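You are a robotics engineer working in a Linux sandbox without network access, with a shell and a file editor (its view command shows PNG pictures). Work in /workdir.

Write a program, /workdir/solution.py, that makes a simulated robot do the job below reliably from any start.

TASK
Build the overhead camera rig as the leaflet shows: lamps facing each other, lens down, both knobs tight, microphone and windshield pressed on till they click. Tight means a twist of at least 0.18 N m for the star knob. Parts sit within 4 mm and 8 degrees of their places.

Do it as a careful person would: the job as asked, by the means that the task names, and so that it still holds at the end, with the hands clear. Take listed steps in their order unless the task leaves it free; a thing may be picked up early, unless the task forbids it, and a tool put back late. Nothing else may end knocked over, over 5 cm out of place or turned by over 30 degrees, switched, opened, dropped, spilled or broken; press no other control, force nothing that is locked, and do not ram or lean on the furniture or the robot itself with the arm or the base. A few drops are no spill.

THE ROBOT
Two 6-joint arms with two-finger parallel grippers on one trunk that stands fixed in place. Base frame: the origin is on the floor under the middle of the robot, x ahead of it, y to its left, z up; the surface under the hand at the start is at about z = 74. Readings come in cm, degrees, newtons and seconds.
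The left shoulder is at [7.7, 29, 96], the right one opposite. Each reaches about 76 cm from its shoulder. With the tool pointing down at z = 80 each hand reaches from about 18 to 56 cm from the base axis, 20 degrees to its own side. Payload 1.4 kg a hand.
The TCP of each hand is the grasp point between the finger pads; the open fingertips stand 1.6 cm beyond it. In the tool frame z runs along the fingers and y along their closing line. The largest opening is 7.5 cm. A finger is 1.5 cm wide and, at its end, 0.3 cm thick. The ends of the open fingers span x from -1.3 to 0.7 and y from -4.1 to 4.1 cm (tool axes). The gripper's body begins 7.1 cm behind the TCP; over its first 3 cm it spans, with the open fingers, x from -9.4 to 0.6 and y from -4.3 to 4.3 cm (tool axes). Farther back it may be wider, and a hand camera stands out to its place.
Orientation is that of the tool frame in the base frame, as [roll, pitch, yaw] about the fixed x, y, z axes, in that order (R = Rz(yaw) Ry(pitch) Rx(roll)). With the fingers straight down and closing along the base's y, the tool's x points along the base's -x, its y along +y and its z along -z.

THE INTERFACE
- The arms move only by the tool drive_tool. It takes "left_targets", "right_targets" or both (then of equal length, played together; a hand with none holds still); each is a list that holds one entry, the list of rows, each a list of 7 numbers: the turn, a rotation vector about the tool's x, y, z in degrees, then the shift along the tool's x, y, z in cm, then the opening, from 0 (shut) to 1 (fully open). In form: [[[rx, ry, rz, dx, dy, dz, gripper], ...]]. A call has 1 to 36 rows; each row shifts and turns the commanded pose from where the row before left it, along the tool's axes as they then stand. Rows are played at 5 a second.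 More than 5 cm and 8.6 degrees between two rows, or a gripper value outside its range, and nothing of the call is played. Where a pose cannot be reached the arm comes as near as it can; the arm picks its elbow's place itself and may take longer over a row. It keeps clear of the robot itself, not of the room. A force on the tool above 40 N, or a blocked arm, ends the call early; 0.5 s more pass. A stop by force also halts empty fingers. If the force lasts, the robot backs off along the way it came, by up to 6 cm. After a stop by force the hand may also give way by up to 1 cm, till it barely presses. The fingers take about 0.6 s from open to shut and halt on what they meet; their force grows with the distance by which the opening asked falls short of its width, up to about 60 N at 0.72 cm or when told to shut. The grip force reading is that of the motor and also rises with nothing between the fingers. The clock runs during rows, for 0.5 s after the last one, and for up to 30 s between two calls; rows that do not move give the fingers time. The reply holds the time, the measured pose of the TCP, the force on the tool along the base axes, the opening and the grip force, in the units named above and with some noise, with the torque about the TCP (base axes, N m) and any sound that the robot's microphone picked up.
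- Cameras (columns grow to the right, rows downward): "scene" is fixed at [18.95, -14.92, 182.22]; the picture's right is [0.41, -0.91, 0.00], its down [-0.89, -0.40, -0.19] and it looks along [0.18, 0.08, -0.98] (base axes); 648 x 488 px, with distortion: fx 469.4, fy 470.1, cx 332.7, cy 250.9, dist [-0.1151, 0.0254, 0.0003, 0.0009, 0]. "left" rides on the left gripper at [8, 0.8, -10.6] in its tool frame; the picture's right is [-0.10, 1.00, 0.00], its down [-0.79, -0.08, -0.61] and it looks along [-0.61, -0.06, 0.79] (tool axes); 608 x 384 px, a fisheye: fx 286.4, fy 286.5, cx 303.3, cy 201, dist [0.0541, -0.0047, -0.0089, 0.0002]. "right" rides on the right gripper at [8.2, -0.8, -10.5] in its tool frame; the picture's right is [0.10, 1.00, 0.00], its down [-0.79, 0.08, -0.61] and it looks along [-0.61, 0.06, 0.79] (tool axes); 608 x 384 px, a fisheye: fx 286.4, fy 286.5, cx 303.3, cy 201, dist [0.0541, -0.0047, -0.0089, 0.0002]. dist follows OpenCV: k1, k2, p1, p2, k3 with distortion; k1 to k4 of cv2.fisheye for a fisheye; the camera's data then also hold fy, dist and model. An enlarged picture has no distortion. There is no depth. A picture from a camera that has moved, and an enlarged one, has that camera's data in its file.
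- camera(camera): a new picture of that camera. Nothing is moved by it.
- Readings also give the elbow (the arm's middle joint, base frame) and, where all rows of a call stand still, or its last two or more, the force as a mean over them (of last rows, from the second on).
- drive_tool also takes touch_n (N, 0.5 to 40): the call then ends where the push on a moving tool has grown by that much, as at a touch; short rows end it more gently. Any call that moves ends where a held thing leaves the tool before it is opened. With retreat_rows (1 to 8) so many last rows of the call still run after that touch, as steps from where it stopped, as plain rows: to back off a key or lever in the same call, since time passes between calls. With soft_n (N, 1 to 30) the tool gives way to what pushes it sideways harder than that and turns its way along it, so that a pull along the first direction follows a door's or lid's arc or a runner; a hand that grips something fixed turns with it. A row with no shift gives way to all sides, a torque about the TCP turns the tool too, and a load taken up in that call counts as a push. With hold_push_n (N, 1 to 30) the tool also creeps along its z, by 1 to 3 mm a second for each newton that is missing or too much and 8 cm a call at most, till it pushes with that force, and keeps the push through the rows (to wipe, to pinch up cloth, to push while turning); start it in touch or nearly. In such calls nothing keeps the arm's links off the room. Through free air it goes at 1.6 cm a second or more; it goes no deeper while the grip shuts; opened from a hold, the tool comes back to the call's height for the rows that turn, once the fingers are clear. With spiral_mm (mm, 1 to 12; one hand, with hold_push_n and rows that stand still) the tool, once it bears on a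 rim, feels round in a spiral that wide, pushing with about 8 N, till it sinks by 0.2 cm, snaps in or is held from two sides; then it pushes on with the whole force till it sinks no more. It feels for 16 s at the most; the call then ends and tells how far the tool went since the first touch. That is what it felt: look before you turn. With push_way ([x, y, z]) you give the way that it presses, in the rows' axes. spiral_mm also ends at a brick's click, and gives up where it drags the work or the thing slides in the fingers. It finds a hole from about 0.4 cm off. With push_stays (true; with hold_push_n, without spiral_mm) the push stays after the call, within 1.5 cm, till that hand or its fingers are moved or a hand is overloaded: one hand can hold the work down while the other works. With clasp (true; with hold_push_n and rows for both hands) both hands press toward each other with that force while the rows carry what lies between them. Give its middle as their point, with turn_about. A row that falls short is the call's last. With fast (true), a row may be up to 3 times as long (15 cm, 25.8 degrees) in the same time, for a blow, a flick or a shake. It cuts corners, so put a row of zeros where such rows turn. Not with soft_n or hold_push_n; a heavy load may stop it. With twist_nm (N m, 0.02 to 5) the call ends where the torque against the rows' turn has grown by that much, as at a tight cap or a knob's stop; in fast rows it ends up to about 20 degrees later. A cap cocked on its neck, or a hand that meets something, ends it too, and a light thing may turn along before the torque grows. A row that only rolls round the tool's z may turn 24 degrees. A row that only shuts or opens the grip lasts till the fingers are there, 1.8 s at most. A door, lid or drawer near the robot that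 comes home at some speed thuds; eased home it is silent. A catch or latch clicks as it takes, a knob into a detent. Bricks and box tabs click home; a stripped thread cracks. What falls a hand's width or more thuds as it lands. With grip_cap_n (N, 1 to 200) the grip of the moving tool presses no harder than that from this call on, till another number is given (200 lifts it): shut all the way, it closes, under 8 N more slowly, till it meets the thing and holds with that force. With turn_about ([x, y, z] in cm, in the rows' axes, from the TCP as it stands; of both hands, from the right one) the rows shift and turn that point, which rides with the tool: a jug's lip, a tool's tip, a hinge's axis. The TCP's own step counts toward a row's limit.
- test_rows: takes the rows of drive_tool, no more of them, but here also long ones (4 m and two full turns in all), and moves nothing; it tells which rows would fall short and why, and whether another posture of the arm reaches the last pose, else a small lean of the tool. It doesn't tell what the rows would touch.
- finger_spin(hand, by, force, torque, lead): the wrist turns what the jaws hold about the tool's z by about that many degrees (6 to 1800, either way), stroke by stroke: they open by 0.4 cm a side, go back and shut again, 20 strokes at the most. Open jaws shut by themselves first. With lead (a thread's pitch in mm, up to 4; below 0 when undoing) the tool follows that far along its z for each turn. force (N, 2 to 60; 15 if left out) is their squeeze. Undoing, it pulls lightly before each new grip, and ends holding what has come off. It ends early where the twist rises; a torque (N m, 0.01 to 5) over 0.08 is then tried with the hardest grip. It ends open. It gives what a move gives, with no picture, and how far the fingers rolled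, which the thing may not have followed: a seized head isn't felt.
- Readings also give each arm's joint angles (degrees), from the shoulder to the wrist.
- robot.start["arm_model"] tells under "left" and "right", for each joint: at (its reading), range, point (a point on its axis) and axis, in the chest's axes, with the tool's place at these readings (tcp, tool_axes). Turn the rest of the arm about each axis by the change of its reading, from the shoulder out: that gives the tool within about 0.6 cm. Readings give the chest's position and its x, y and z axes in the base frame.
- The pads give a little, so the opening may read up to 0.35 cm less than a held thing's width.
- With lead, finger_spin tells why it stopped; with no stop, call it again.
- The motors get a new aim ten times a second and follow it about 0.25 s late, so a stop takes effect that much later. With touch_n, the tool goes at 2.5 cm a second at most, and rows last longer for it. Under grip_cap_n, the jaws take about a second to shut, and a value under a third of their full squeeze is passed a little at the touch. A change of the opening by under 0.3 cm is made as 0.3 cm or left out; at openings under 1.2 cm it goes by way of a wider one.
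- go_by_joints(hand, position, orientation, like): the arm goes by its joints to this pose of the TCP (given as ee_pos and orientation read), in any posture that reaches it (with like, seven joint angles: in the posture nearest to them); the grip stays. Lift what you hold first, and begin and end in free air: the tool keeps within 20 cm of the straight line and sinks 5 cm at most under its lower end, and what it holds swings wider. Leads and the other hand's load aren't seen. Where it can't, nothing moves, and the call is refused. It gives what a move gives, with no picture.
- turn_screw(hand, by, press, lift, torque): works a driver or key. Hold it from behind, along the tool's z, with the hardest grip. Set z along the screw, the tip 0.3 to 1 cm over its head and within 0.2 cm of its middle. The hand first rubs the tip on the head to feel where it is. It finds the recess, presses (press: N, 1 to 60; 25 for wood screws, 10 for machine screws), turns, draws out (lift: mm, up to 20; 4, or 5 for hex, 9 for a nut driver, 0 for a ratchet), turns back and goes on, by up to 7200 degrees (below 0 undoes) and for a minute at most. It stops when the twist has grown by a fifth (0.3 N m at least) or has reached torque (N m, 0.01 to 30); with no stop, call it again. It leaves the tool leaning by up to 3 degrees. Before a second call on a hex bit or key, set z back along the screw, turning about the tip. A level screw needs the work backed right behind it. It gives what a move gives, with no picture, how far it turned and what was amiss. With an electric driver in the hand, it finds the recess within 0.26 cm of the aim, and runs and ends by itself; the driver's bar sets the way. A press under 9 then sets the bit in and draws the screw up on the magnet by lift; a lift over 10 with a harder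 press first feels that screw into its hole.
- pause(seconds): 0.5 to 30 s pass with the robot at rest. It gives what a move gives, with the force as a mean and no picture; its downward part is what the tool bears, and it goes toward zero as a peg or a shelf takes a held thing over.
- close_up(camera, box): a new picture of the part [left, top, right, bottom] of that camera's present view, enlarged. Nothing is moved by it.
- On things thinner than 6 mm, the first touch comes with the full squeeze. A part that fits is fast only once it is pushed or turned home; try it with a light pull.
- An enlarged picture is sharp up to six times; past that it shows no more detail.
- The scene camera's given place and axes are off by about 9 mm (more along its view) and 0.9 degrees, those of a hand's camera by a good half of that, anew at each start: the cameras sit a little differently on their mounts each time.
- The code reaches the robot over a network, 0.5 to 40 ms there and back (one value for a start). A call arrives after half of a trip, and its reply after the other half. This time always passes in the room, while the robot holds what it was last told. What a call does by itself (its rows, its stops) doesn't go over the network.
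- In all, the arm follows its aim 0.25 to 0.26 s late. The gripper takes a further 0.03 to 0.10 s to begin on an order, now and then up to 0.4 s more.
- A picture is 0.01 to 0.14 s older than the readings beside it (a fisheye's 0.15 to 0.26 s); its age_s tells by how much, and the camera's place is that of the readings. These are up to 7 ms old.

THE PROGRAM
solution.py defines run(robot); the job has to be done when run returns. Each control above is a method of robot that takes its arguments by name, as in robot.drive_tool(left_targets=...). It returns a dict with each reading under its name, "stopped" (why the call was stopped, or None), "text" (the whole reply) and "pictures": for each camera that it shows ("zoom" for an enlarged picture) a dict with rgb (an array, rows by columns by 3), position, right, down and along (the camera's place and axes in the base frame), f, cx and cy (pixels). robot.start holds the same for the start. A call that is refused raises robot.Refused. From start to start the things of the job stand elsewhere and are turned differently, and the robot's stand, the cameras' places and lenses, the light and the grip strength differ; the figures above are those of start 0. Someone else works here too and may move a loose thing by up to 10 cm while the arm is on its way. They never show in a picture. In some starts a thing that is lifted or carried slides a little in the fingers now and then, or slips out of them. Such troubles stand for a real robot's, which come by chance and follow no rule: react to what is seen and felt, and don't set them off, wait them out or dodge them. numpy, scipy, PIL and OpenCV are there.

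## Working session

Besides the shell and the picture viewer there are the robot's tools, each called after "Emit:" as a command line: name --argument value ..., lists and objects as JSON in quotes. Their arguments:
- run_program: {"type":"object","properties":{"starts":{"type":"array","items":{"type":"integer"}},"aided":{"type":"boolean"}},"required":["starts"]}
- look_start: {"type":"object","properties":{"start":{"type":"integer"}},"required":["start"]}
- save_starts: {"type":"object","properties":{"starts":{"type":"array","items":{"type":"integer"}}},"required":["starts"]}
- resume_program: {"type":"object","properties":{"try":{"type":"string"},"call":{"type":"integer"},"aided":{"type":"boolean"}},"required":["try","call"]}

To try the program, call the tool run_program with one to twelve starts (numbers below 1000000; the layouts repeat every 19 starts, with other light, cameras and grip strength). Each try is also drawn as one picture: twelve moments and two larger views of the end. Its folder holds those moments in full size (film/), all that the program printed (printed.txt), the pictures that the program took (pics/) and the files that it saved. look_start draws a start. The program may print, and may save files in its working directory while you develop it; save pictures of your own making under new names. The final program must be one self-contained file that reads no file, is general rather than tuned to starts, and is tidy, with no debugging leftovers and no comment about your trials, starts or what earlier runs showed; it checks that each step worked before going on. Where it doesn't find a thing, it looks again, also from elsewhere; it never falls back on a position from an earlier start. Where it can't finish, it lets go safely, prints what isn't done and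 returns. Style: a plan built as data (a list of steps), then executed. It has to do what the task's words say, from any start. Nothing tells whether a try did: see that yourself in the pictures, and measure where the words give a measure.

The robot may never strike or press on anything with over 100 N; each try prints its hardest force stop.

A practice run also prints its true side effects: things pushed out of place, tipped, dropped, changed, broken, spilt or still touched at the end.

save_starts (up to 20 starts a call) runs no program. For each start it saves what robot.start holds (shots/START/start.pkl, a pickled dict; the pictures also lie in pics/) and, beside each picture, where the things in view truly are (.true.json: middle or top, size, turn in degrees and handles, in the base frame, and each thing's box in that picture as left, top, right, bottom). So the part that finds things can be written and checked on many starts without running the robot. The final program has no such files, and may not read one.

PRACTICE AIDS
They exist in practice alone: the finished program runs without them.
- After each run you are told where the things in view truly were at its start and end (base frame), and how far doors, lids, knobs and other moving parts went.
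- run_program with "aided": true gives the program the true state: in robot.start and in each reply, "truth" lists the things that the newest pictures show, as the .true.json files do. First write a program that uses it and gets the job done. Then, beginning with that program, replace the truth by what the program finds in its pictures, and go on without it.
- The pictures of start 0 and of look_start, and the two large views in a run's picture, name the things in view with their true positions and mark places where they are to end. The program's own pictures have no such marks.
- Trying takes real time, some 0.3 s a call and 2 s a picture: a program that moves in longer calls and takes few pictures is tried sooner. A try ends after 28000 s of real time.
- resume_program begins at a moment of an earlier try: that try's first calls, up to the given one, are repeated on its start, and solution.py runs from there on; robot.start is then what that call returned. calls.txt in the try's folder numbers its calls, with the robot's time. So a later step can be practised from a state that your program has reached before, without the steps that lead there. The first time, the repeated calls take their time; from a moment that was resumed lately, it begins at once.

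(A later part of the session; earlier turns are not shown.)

Emit:
run_program --starts '[3010,3011,3012,3013,3014,3015,3016,3017,3018,3019]'

```text
start 3010: the program ran to its end; ended at 1329 s after 919 calls; force stops 0; side effects: none; picture: runs/055_start3010/film.png
truly, at the start (base frame, cm): square post middle [48.2, 22.4, 83.0], turned -80.0 degrees; video lamp middle [34.0, 10.3, 78.0], turned 3.0 degrees; orange filter middle [49.3, -42.8, 77.5], turned -97.0 degrees; square post middle [49.3, 15.9, 83.0], turned -80.0 degrees; video lamp middle [56.8, -36.2, 78.0], turned -74.0 degrees; blue filter middle [50.1, -36.3, 77.5], turned -97.0 degrees; cross bar middle [30.7, -13.9, 74.5], turned 86.0 degrees; camera cradle middle [40.7, -34.7, 75.2], turned -133.0 degrees; little camera middle [73.0, 16.8, 75.9], turned 51.0 degrees; star knob middle [34.6, 36.1, 75.0], turned -85.0 degrees; star knob middle [38.1, 20.8, 75.0], turned 3.0 degrees; microphone middle [59.7, -15.8, 75.1], turned -113.0 degrees; windshield middle [41.1, -49.2, 75.5], turned 62.0 degrees; rig base middle [46.5, -11.0, 76.7], turned -90.0 degrees; post block middle [48.8, 19.2, 75.4], turned -80.0 degrees; filter block middle [49.8, -39.6, 75.1], turned -97.0 degrees
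truly, at the end (base frame, cm): square post middle [48.3, 2.0, 84.0], turned -91.0 degrees; video lamp middle [40.9, 1.0, 79.6], turned 0.0 degrees; orange filter middle [40.9, 0.1, 82.7], turned 1.0 degrees; square post middle [48.3, -24.0, 84.0], turned -1.0 degrees; video lamp middle [40.9, -23.0, 79.6], turned -180.0 degrees; blue filter middle [40.9, -22.2, 82.6], turned 2.0 degrees; cross bar middle [48.2, -11.1, 91.1], turned -90.0 degrees; camera cradle middle [48.3, -11.1, 91.8], turned -90.0 degrees; little camera middle [48.3, -11.1, 92.9], turned 90.0 degrees; star knob middle [48.3, 2.0, 92.6], turned 143.0 degrees; star knob middle [48.3, -24.0, 92.6], turned -100.0 degrees; microphone middle [53.1, -18.0, 78.6], turned 86.0 degrees; windshield middle [53.1, -18.0, 81.3], turned 130.0 degrees; filter block middle [49.5, -39.5, 75.1], turned -98.0 degrees; white candle middle [53.0, 45.8, 78.7], turned -90.0 degrees; post block middle [48.4, 19.0, 75.4], turned -81.0 degrees
The rig is built.

start 3011: the program ran to its end; ended at 1334 s after 961 calls; force stops 0; side effects: none; picture: runs/055_start3011/film.png
truly, at the start (base frame, cm): square post middle [45.4, 33.5, 83.0], turned -97.0 degrees; video lamp middle [37.1, 42.4, 78.0], turned 86.0 degrees; orange filter middle [39.7, -28.7, 77.5], turned -124.0 degrees; square post middle [44.5, 27.0, 83.0], turned -97.0 degrees; video lamp middle [61.6, 0.1, 78.0], turned -11.0 degrees; blue filter middle [43.3, -23.2, 77.5], turned -124.0 degrees; cross bar middle [30.1, 15.7, 74.5], turned -89.0 degrees; camera cradle middle [30.7, -40.4, 75.2], turned -142.0 degrees; little camera middle [53.6, 29.1, 75.9], turned 81.0 degrees; star knob middle [62.2, 10.7, 75.0], turned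 121.0 degrees; star knob middle [31.2, 35.2, 75.0], turned 8.0 degrees; microphone middle [30.8, -24.8, 75.1], turned 142.0 degrees; windshield middle [61.9, -8.7, 75.5], turned 176.0 degrees; post block middle [44.9, 30.2, 75.4], turned -97.0 degrees; filter block middle [41.6, -26.0, 75.1], turned -124.0 degrees; rig base middle [46.5, -1.0, 76.7], turned -90.0 degrees
truly, at the end (base frame, cm): square post middle [48.3, 12.0, 84.0], turned -91.0 degrees; video lamp middle [40.9, 11.0, 79.6], turned 0.0 degrees; orange filter middle [40.9, 10.2, 82.6], turned -179.0 degrees; square post middle [48.3, -14.0, 84.0], turned 89.0 degrees; video lamp middle [40.9, -13.0, 79.6], turned -180.0 degrees; blue filter middle [40.9, -12.2, 82.6], turned -179.0 degrees; cross bar middle [48.3, -1.0, 91.1], turned -90.0 degrees; camera cradle middle [48.3, -1.0, 91.8], turned -90.0 degrees; little camera middle [48.3, -1.0, 92.9], turned 89.0 degrees; star knob middle [48.3, -14.0, 92.6], turned 13.0 degrees; star knob middle [48.3, 12.0, 92.6], turned -8.0 degrees; microphone middle [53.1, -8.0, 78.6], turned -120.0 degrees; windshield middle [53.1, -8.0, 81.3], turned -82.0 degrees; filter block middle [41.6, -26.0, 75.1], turned -124.0 degrees; post block middle [44.8, 30.3, 75.4], turned -96.0 degrees; white candle middle [53.0, 55.8, 78.7], turned -90.0 degrees
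camera: the arm was stopped: stopped in row 6 (left hand): the held thing left the tool; the commanded pose is now the measured one
The rig is built.

start 3012: the program ran to its end; ended at 1350 s after 929 calls; force stops 0; side effects: none; picture: runs/055_start3012/film.png
truly, at the start (base frame, cm): square post middle [52.2, 23.6, 83.0], turned -102.0 degrees; video lamp middle [34.8, 33.6, 78.0], turned -102.0 degrees; orange filter middle [53.3, -40.6, 77.5], turned -84.0 degrees; square post middle [50.9, 17.1, 83.0], turned -102.0 degrees; video lamp middle [41.1, -38.0, 78.0], turned -169.0 degrees; blue filter middle [52.6, -34.0, 77.5], turned -84.0 degrees; cross bar middle [29.1, -20.9, 74.5], turned -90.0 degrees; camera cradle middle [41.4, -47.9, 75.2], turned -163.0 degrees; little camera middle [29.9, 21.6, 75.9], turned 156.0 degrees; star knob middle [31.9, 2.4, 75.0], turned 177.0 degrees; star knob middle [38.4, 13.4, 75.0], turned -111.0 degrees; microphone middle [62.0, -42.4, 75.1], turned 160.0 degrees; windshield middle [34.3, -39.8, 75.5], turned 173.0 degrees; rig base middle [46.5, -11.0, 76.7], turned -90.0 degrees; filter block middle [53.1, -37.3, 75.1], turned -84.0 degrees; post block middle [51.6, 20.3, 75.4], turned -102.0 degrees
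truly, at the end (base frame, cm): square post middle [48.3, 2.0, 84.0], turned -91.0 degrees; video lamp middle [40.9, 1.0, 79.6], turned 0.0 degrees; orange filter middle [40.9, 0.2, 82.6], turned 0.0 degrees; square post middle [48.3, -24.0, 84.0], turned -92.0 degrees; video lamp middle [40.9, -23.0, 79.6], turned -180.0 degrees; blue filter middle [40.9, -22.2, 82.7], turned -1.0 degrees; cross bar middle [48.3, -10.9, 91.1], turned 90.0 degrees; camera cradle middle [48.2, -10.9, 91.8], turned 90.0 degrees; little camera middle [48.2, -10.9, 92.9], turned 90.0 degrees; star knob middle [48.3, -24.0, 92.6], turned 56.0 degrees; star knob middle [48.3, 2.0, 92.6], turned -142.0 degrees; microphone middle [53.1, -18.0, 78.6], turned -79.0 degrees; windshield middle [53.1, -18.0, 81.3], turned -126.0 degrees; white candle middle [53.0, 45.8, 78.7], turned -90.0 degrees; filter block middle [53.0, -37.3, 75.1], turned -83.0 degrees; post block middle [51.0, 20.2, 75.4], turned -101.0 degrees
The rig is built.

start 3013: the program ran to its end; ended at 1571 s after 1133 calls; force stops 0; side effects: none; picture: runs/055_start3013/film.png
truly, at the start (base frame, cm): square post middle [64.3, 27.3, 83.0], turned -106.0 degrees; video lamp middle [40.1, 20.2, 78.0], turned -154.0 degrees; orange filter middle [53.7, -41.0, 77.5], turned -102.0 degrees; square post middle [62.5, 21.0, 83.0], turned -106.0 degrees; video lamp middle [37.3, -20.6, 78.0], turned -36.0 degrees; blue filter middle [55.1, -34.5, 77.5], turned -102.0 degrees; cross bar middle [33.7, -0.2, 74.5], turned -92.0 degrees; camera cradle middle [45.8, -37.7, 75.2], turned -91.0 degrees; little camera middle [34.9, 36.9, 75.9], turned 61.0 degrees; star knob middle [31.5, 22.5,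 75.0], turned 133.0 degrees; star knob middle [66.0, 8.0, 75.0], turned 143.0 degrees; microphone middle [63.5, -28.0, 75.1], turned -155.0 degrees; windshield middle [44.1, -28.5, 75.5], turned 125.0 degrees; rig base middle [51.5, -6.0, 76.7], turned -90.0 degrees; filter block middle [54.6, -37.8, 75.1], turned -102.0 degrees; post block middle [63.4, 24.2, 75.4], turned -106.0 degrees
truly, at the end (base frame, cm): square post middle [53.3, 7.0, 84.0], turned -91.0 degrees; video lamp middle [45.9, 6.0, 79.6], turned 0.0 degrees; orange filter middle [45.9, 5.2, 82.6], turned 1.0 degrees; square post middle [53.3, -18.9, 84.0], turned 179.0 degrees; video lamp middle [45.9, -17.9, 79.6], turned -180.0 degrees; blue filter middle [45.9, -17.1, 82.6], turned -179.0 degrees; cross bar middle [53.3, -6.0, 91.1], turned -90.0 degrees; camera cradle middle [53.3, -5.9, 91.8], turned -92.0 degrees; little camera middle [53.3, -5.9, 92.9], turned 87.0 degrees; star knob middle [53.3, 7.0, 92.6], turned -89.0 degrees; star knob middle [53.3, -18.9, 92.6], turned -50.0 degrees; microphone middle [58.1, -13.0, 78.6], turned -56.0 degrees; windshield middle [58.1, -13.0, 81.3], turned -112.0 degrees; filter block middle [54.0, -37.7, 75.1], turned -101.0 degrees; white candle middle [58.0, 50.8, 78.7], turned -90.0 degrees; red candle middle [58.0, 54.4, 78.7], turned -90.0 degrees
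camera: the arm was stopped: stopped in row 6 (right hand): the held thing left the tool; the commanded pose is now the measured one
The rig is built.

start 3014: the program ran to its end; ended at 1560 s after 1103 calls; force stops 0; side effects: none; picture: runs/055_start3014/film.png
truly, at the start (base frame, cm): square post middle [44.1, 19.6, 83.0], turned -68.0 degrees; video lamp middle [30.2, 7.2, 78.0], turned -55.0 degrees; orange filter middle [50.9, -42.6, 77.5], turned -101.0 degrees; square post middle [46.6, 13.5, 83.0], turned -68.0 degrees; video lamp middle [34.7, -51.0, 78.0], turned -58.0 degrees; blue filter middle [52.2, -36.1, 77.5], turned -101.0 degrees; cross bar middle [27.5, -18.9, 74.5], turned -88.0 degrees; camera cradle middle [41.0, -37.4, 75.2], turned 71.0 degrees; little camera middle [50.5, 27.6, 75.9], turned -91.0 degrees; star knob middle [31.8, 14.4, 75.0], turned 105.0 degrees; star knob middle [32.3, 21.8, 75.0], turned 130.0 degrees; microphone middle [27.6, -41.6, 75.1], turned -166.0 degrees; windshield middle [63.5, -25.5, 75.5], turned -113.0 degrees; rig base middle [46.5, -11.0, 76.7], turned -90.0 degrees; post block middle [45.3, 16.6, 75.4], turned -68.0 degrees; filter block middle [51.7, -39.4, 75.1], turned -101.0 degrees
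truly, at the end (base frame, cm): square post middle [48.3, 2.0, 84.0], turned -92.0 degrees; video lamp middle [40.9, 1.0, 79.6], turned 0.0 degrees; orange filter middle [40.9, 0.2, 82.6], turned 1.0 degrees; square post middle [48.3, -24.0, 84.0], turned -92.0 degrees; video lamp middle [40.9, -23.0, 79.6], turned -180.0 degrees; blue filter middle [40.9, -22.2, 82.6], turned 1.0 degrees; cross bar middle [48.3, -11.0, 91.1], turned 90.0 degrees; camera cradle middle [48.3, -11.1, 91.8], turned 90.0 degrees; little camera middle [48.3, -11.0, 92.9], turned -90.0 degrees; star knob middle [48.3, -24.0, 92.6], turned 70.0 degrees; star knob middle [48.3, 2.0, 92.6], turned 90.0 degrees; microphone middle [53.1, -18.0, 78.6], turned -138.0 degrees; windshield middle [53.1, -18.0, 81.3], turned -134.0 degrees; white candle middle [53.0, 45.8, 78.7], turned -90.0 degrees; filter block middle [51.5, -39.4, 75.1], turned -101.0 degrees; post block middle [45.1, 16.6, 75.4], turned -68.0 degrees
left knob: the star knob is no longer where it was
The rig is built.

start 3015: the program ran to its end; ended at 1477 s after 1063 calls; force stops 0; side effects: none; picture: runs/055_start3015/film.png
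truly, at the start (base frame, cm): square post middle [45.8, 25.0, 83.0], turned -63.0 degrees; video lamp middle [55.8, 40.0, 78.0], turned 96.0 degrees; orange filter middle [53.9, -33.6, 77.5], turned -84.0 degrees; square post middle [48.9, 19.1, 83.0], turned -63.0 degrees; video lamp middle [61.8, -30.6, 78.0], turned -163.0 degrees; blue filter middle [53.2, -27.0, 77.5], turned -84.0 degrees; cross bar middle [30.7, -11.1, 74.5], turned -88.0 degrees; camera cradle middle [37.7, -37.3, 75.2], turned 175.0 degrees; little camera middle [28.6, 14.5, 75.9], turned 116.0 degrees; star knob middle [63.8, -6.0, 75.0], turned 13.0 degrees; star knob middle [60.3, 2.2, 75.0], turned -67.0 degrees; microphone middle [43.5, -30.2, 75.1], turned -144.0 degrees; windshield middle [41.0, -44.2, 75.5], turned 34.0 degrees; post block middle [47.4, 22.1, 75.4], turned -63.0 degrees; rig base middle [46.5, -6.0, 76.7], turned -90.0 degrees; filter block middle [53.7, -30.3, 75.1], turned -84.0 degrees
truly, at the end (base frame, cm): square post middle [48.3, 7.0, 84.0], turned -91.0 degrees; video lamp middle [40.9, 6.0, 79.6], turned 0.0 degrees; orange filter middle [40.9, 5.1, 82.6], turned 1.0 degrees; square post middle [48.3, -19.0, 84.0], turned -1.0 degrees; video lamp middle [40.9, -18.0, 79.6], turned -180.0 degrees; blue filter middle [40.9, -17.2, 82.6], turned -178.0 degrees; cross bar middle [48.3, -6.0, 91.1], turned -90.0 degrees; camera cradle middle [48.2, -5.9, 91.8], turned 90.0 degrees; little camera middle [48.2, -5.9, 92.9], turned 90.0 degrees; star knob middle [48.3, -19.0, 92.6], turned -65.0 degrees; star knob middle [48.3, 7.0, 92.6], turned -73.0 degrees; microphone middle [53.1, -13.0, 78.6], turned 140.0 degrees; windshield middle [53.1, -13.0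, 81.3], turned -121.0 degrees; post block middle [47.1, 21.7, 75.4], turned -65.0 degrees; filter block middle [53.4, -30.3, 75.1], turned -83.0 degrees; white candle middle [53.0, 50.8, 78.7], turned -90.0 degrees
cross bar: the cross bar is no longer where it was
The rig is built.

start 3016: the program ran to its end; ended at 1338 s after 960 calls; force stops 0; side effects: none; picture: runs/055_start3016/film.png
truly, at the start (base frame, cm): square post middle [59.6, 18.2, 83.0], turned -104.0 degrees; video lamp middle [35.4, 10.6, 78.0], turned -110.0 degrees; orange filter middle [59.4, -36.8, 77.5], turned -91.0 degrees; square post middle [58.1, 11.7, 83.0], turned -104.0 degrees; video lamp middle [32.2, -32.8, 78.0], turned 35.0 degrees; blue filter middle [59.6, -30.2, 77.5], turned -91.0 degrees; cross bar middle [25.2, -4.9, 74.5], turned -95.0 degrees; camera cradle middle [34.8, -53.1, 75.2], turned 127.0 degrees; little camera middle [42.9, 27.0, 75.9], turned 174.0 degrees; star knob middle [28.7, 18.1, 75.0], turned 5.0 degrees; star knob middle [63.6, 26.8, 75.0], turned 104.0 degrees; microphone middle [48.8, -33.1, 75.1], turned -155.0 degrees; windshield middle [32.9, -40.6, 75.5], turned -85.0 degrees; cork candle holder middle [30.0, 61.5, 75.4], turned -90.0 degrees; white candle middle [48.0, 45.8, 78.7], turned -90.0 degrees; red candle middle [48.0, 49.4, 78.7], turned -90.0 degrees
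truly, at the end (base frame, cm): square post middle [43.3, 2.0, 84.0], turned -91.0 degrees; video lamp middle [35.9, 1.0, 79.6], turned -1.0 degrees; orange filter middle [35.9, 0.2, 82.7], turned 0.0 degrees; square post middle [43.3, -24.0, 84.0], turned 179.0 degrees; video lamp middle [35.9, -23.0, 79.6], turned -179.0 degrees; blue filter middle [35.9, -22.2, 82.6], turned 2.0 degrees; cross bar middle [43.3, -11.0, 91.1], turned 90.0 degrees; camera cradle middle [43.2, -11.1, 91.8], turned -90.0 degrees; little camera middle [43.3, -11.1, 92.9], turned 91.0 degrees; star knob middle [43.3, -24.0, 92.6], turned -102.0 degrees; star knob middle [43.3, 2.0, 92.6], turned 66.0 degrees; microphone middle [48.1, -18.0, 78.6], turned -89.0 degrees; windshield middle [48.1, -18.0, 81.3], turned -122.0 degrees; white candle middle [48.0, 45.8, 78.7], turned -90.0 degrees; red candle middle [48.0, 49.4, 78.7], turned -90.0 degrees; red candle middle [48.0, 53.0, 78.7], turned -90.0 degrees
left knob: the star knob is no longer where it was
The rig is built.

start 3017: the program ran to its end; ended at 1639 s after 1210 calls; force stops 0; side effects: none; picture: runs/055_start3017/film.png
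truly, at the start (base frame, cm): square post middle [42.3, 26.4, 83.0], turned -89.0 degrees; video lamp middle [54.0, 7.8, 78.0], turned 85.0 degrees; orange filter middle [54.8, -19.3, 77.5], turned -105.0 degrees; square post middle [42.4, 19.8, 83.0], turned -89.0 degrees; video lamp middle [30.8, -29.8, 78.0], turned -98.0 degrees; blue filter middle [56.5, -12.9, 77.5], turned -105.0 degrees; cross bar middle [26.0, -3.1, 74.5], turned -87.0 degrees; camera cradle middle [33.0, -41.0, 75.2], turned -52.0 degrees; little camera middle [23.3, 18.4, 75.9], turned -147.0 degrees; star knob middle [26.5, 35.0, 75.0], turned -115.0 degrees; star knob middle [51.4, 24.8, 75.0], turned -148.0 degrees; microphone middle [21.7, -29.3, 75.1], turned -121.0 degrees; windshield middle [51.1, -30.2, 75.5], turned 166.0 degrees; post block middle [42.4, 23.1, 75.4], turned -89.0 degrees; rig base middle [41.5, -1.0, 76.7], turned -90.0 degrees; white candle middle [48.0, 55.8, 78.7], turned -90.0 degrees
truly, at the end (base frame, cm): square post middle [43.3, 12.1, 84.0], turned -91.0 degrees; video lamp middle [35.9, 11.0, 79.6], turned -1.0 degrees; orange filter middle [35.9, 10.2, 82.6], turned 179.0 degrees; square post middle [43.3, -14.0, 84.0], turned -92.0 degrees; video lamp middle [35.9, -13.0, 79.6], turned 180.0 degrees; blue filter middle [35.9, -12.2, 82.6], turned 179.0 degrees; cross bar middle [43.3, -1.0, 91.1], turned -90.0 degrees; camera cradle middle [43.3, -1.0, 91.8], turned 89.0 degrees; little camera middle [43.3, -1.1, 92.9], turned 89.0 degrees; star knob middle [43.3, 12.1, 92.6], turned -101.0 degrees; star knob middle [43.3, -14.0, 92.6], turned -177.0 degrees; windshield middle [48.1, -8.0, 81.3], turned 143.0 degrees; post block middle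 [42.0, 22.8, 75.4], turned -88.0 degrees; white candle middle [48.0, 55.8, 78.7], turned -90.0 degrees; red candle middle [48.0, 59.4, 78.7], turned -90.0 degrees; filter block middle [55.5, -16.1, 75.1], turned -104.0 degrees
The rig is built.

start 3018: the program ran to its end; ended at 1592 s after 1080 calls; force stops 0; side effects: none; picture: runs/055_start3018/film.png
truly, at the start (base frame, cm): square post middle [59.2, 27.8, 83.0], turned -98.0 degrees; video lamp middle [50.0, 15.5, 78.0], turned -85.0 degrees; orange filter middle [54.9, -36.4, 77.5], turned -113.0 degrees; square post middle [58.4, 21.3, 83.0], turned -98.0 degrees; video lamp middle [51.7, -49.3, 78.0], turned -143.0 degrees; blue filter middle [57.5, -30.4, 77.5], turned -113.0 degrees; cross bar middle [30.7, -6.6, 74.5], turned 90.0 degrees; camera cradle middle [37.8, -30.4, 75.2], turned -28.0 degrees; little camera middle [51.0, 35.5, 75.9], turned 148.0 degrees; star knob middle [60.2, -8.2, 75.0], turned -133.0 degrees; star knob middle [41.9, 18.2, 75.0], turned 12.0 degrees; microphone middle [38.2, -42.4, 75.1], turned -152.0 degrees; windshield middle [39.3, -51.1, 75.5], turned -148.0 degrees; cork candle holder middle [35.0, 66.5, 75.4], turned -90.0 degrees; white candle middle [53.0, 50.8, 78.7], turned -90.0 degrees; red candle middle [53.0, 54.4, 78.7], turned -90.0 degrees
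truly, at the end (base frame, cm): square post middle [48.3, 7.0, 84.0], turned -92.0 degrees; video lamp middle [40.9, 6.0, 79.6], turned 0.0 degrees; orange filter middle [40.9, 5.2, 82.6], turned -179.0 degrees; square post middle [48.3, -19.0, 84.0], turned 179.0 degrees; video lamp middle [40.9, -18.0, 79.6], turned -179.0 degrees; blue filter middle [40.9, -17.2, 82.6], turned -179.0 degrees; cross bar middle [48.2, -6.0, 91.1], turned -90.0 degrees; camera cradle middle [48.2, -5.9, 91.8], turned -91.0 degrees; little camera middle [48.2, -5.9, 92.9], turned 89.0 degrees; star knob middle [48.3, -19.0, 92.6], turned -48.0 degrees; star knob middle [48.3, 7.0, 92.6], turned -60.0 degrees; microphone middle [53.1, -13.0, 78.6], turned -12.0 degrees; windshield middle [53.1, -13.0, 81.3], turned 113.0 degrees; white candle middle [53.0, 50.8, 78.7], turned -90.0 degrees; filter block middle [56.1, -33.4, 75.1], turned -113.0 degrees; red candle middle [53.0, 54.4, 78.7], turned -90.0 degrees
microphone: the microphone is not seen in the hand
microphone: the microphone is not seen in the hand
The rig is built.

start 3019: the program ran to its end; ended at 1959 s after 1494 calls; force stops 0; side effects: none; picture: runs/055_start3019/film.png
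truly, at the start (base frame, cm): square post middle [55.5, 22.8, 83.0], turned -117.0 degrees; video lamp middle [38.1, 19.9, 78.0], turned -24.0 degrees; orange filter middle [55.5, -33.3, 77.5], turned -86.0 degrees; square post middle [52.5, 17.0, 83.0], turned -117.0 degrees; video lamp middle [77.3, -28.6, 78.0], turned -99.0 degrees; blue filter middle [55.0, -26.8, 77.5], turned -86.0 degrees; cross bar middle [35.5, -15.9, 74.5], turned 79.0 degrees; camera cradle middle [37.0, -39.3, 75.2], turned 32.0 degrees; little camera middle [60.2, 33.2, 75.9], turned -16.0 degrees; star knob middle [38.2, 11.8, 75.0], turned 101.0 degrees; star knob middle [66.0, -5.7, 75.0], turned -80.0 degrees; microphone middle [46.0, -31.8, 75.1], turned -40.0 degrees; windshield middle [66.2, -21.1, 75.5], turned -49.0 degrees; cork candle holder middle [40.0, 66.5, 75.4], turned -90.0 degrees; cork candle holder middle [48.0, 66.5, 75.4], turned -90.0 degrees; white candle middle [58.0, 50.8, 78.7], turned -90.0 degrees
truly, at the end (base frame, cm): square post middle [53.3, 7.0, 84.0], turned -92.0 degrees; video lamp middle [45.9, 6.0, 79.6], turned 0.0 degrees; orange filter middle [45.9, 5.2, 82.6], turned 2.0 degrees; square post middle [53.3, -19.0, 84.0], turned 178.0 degrees; video lamp middle [45.9, -18.0, 79.6], turned -180.0 degrees; blue filter middle [45.9, -17.2, 82.6], turned -180.0 degrees; cross bar middle [53.2, -5.9, 91.1], turned -90.0 degrees; camera cradle middle [53.2, -6.0, 91.8], turned -91.0 degrees; little camera middle [53.3, -6.0, 92.9], turned -91.0 degrees; star knob middle [53.3, 7.0, 92.6], turned 22.0 degrees; star knob middle [53.3, -19.0, 92.6], turned -130.0 degrees; microphone middle [58.1, -13.0, 78.6], turned -123.0 degrees; windshield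 middle [58.1, -13.0, 81.3], turned -149.0 degrees; filter block middle [55.2, -30.0, 75.1], turned -85.0 degrees; post block middle [53.7, 19.8, 75.4], turned -116.0 degrees; white candle middle [58.0, 50.8, 78.7], turned -90.0 degrees
right knob: the hand has met something
The rig is built.
```

```bash
cd /workdir && md5sum solution.py tmp/final_b.py && python -m py_compile solution.py && echo compiled && wc -l solution.py && grep -nE "open\(|pickle|imread|imwrite|truth|np\.load|np\.save" solution.py | head
```

```text
8e16fe92365914da294101d8d906c39e  solution.py
8e16fe92365914da294101d8d906c39e  tmp/final_b.py
compiled
2546 solution.py
```

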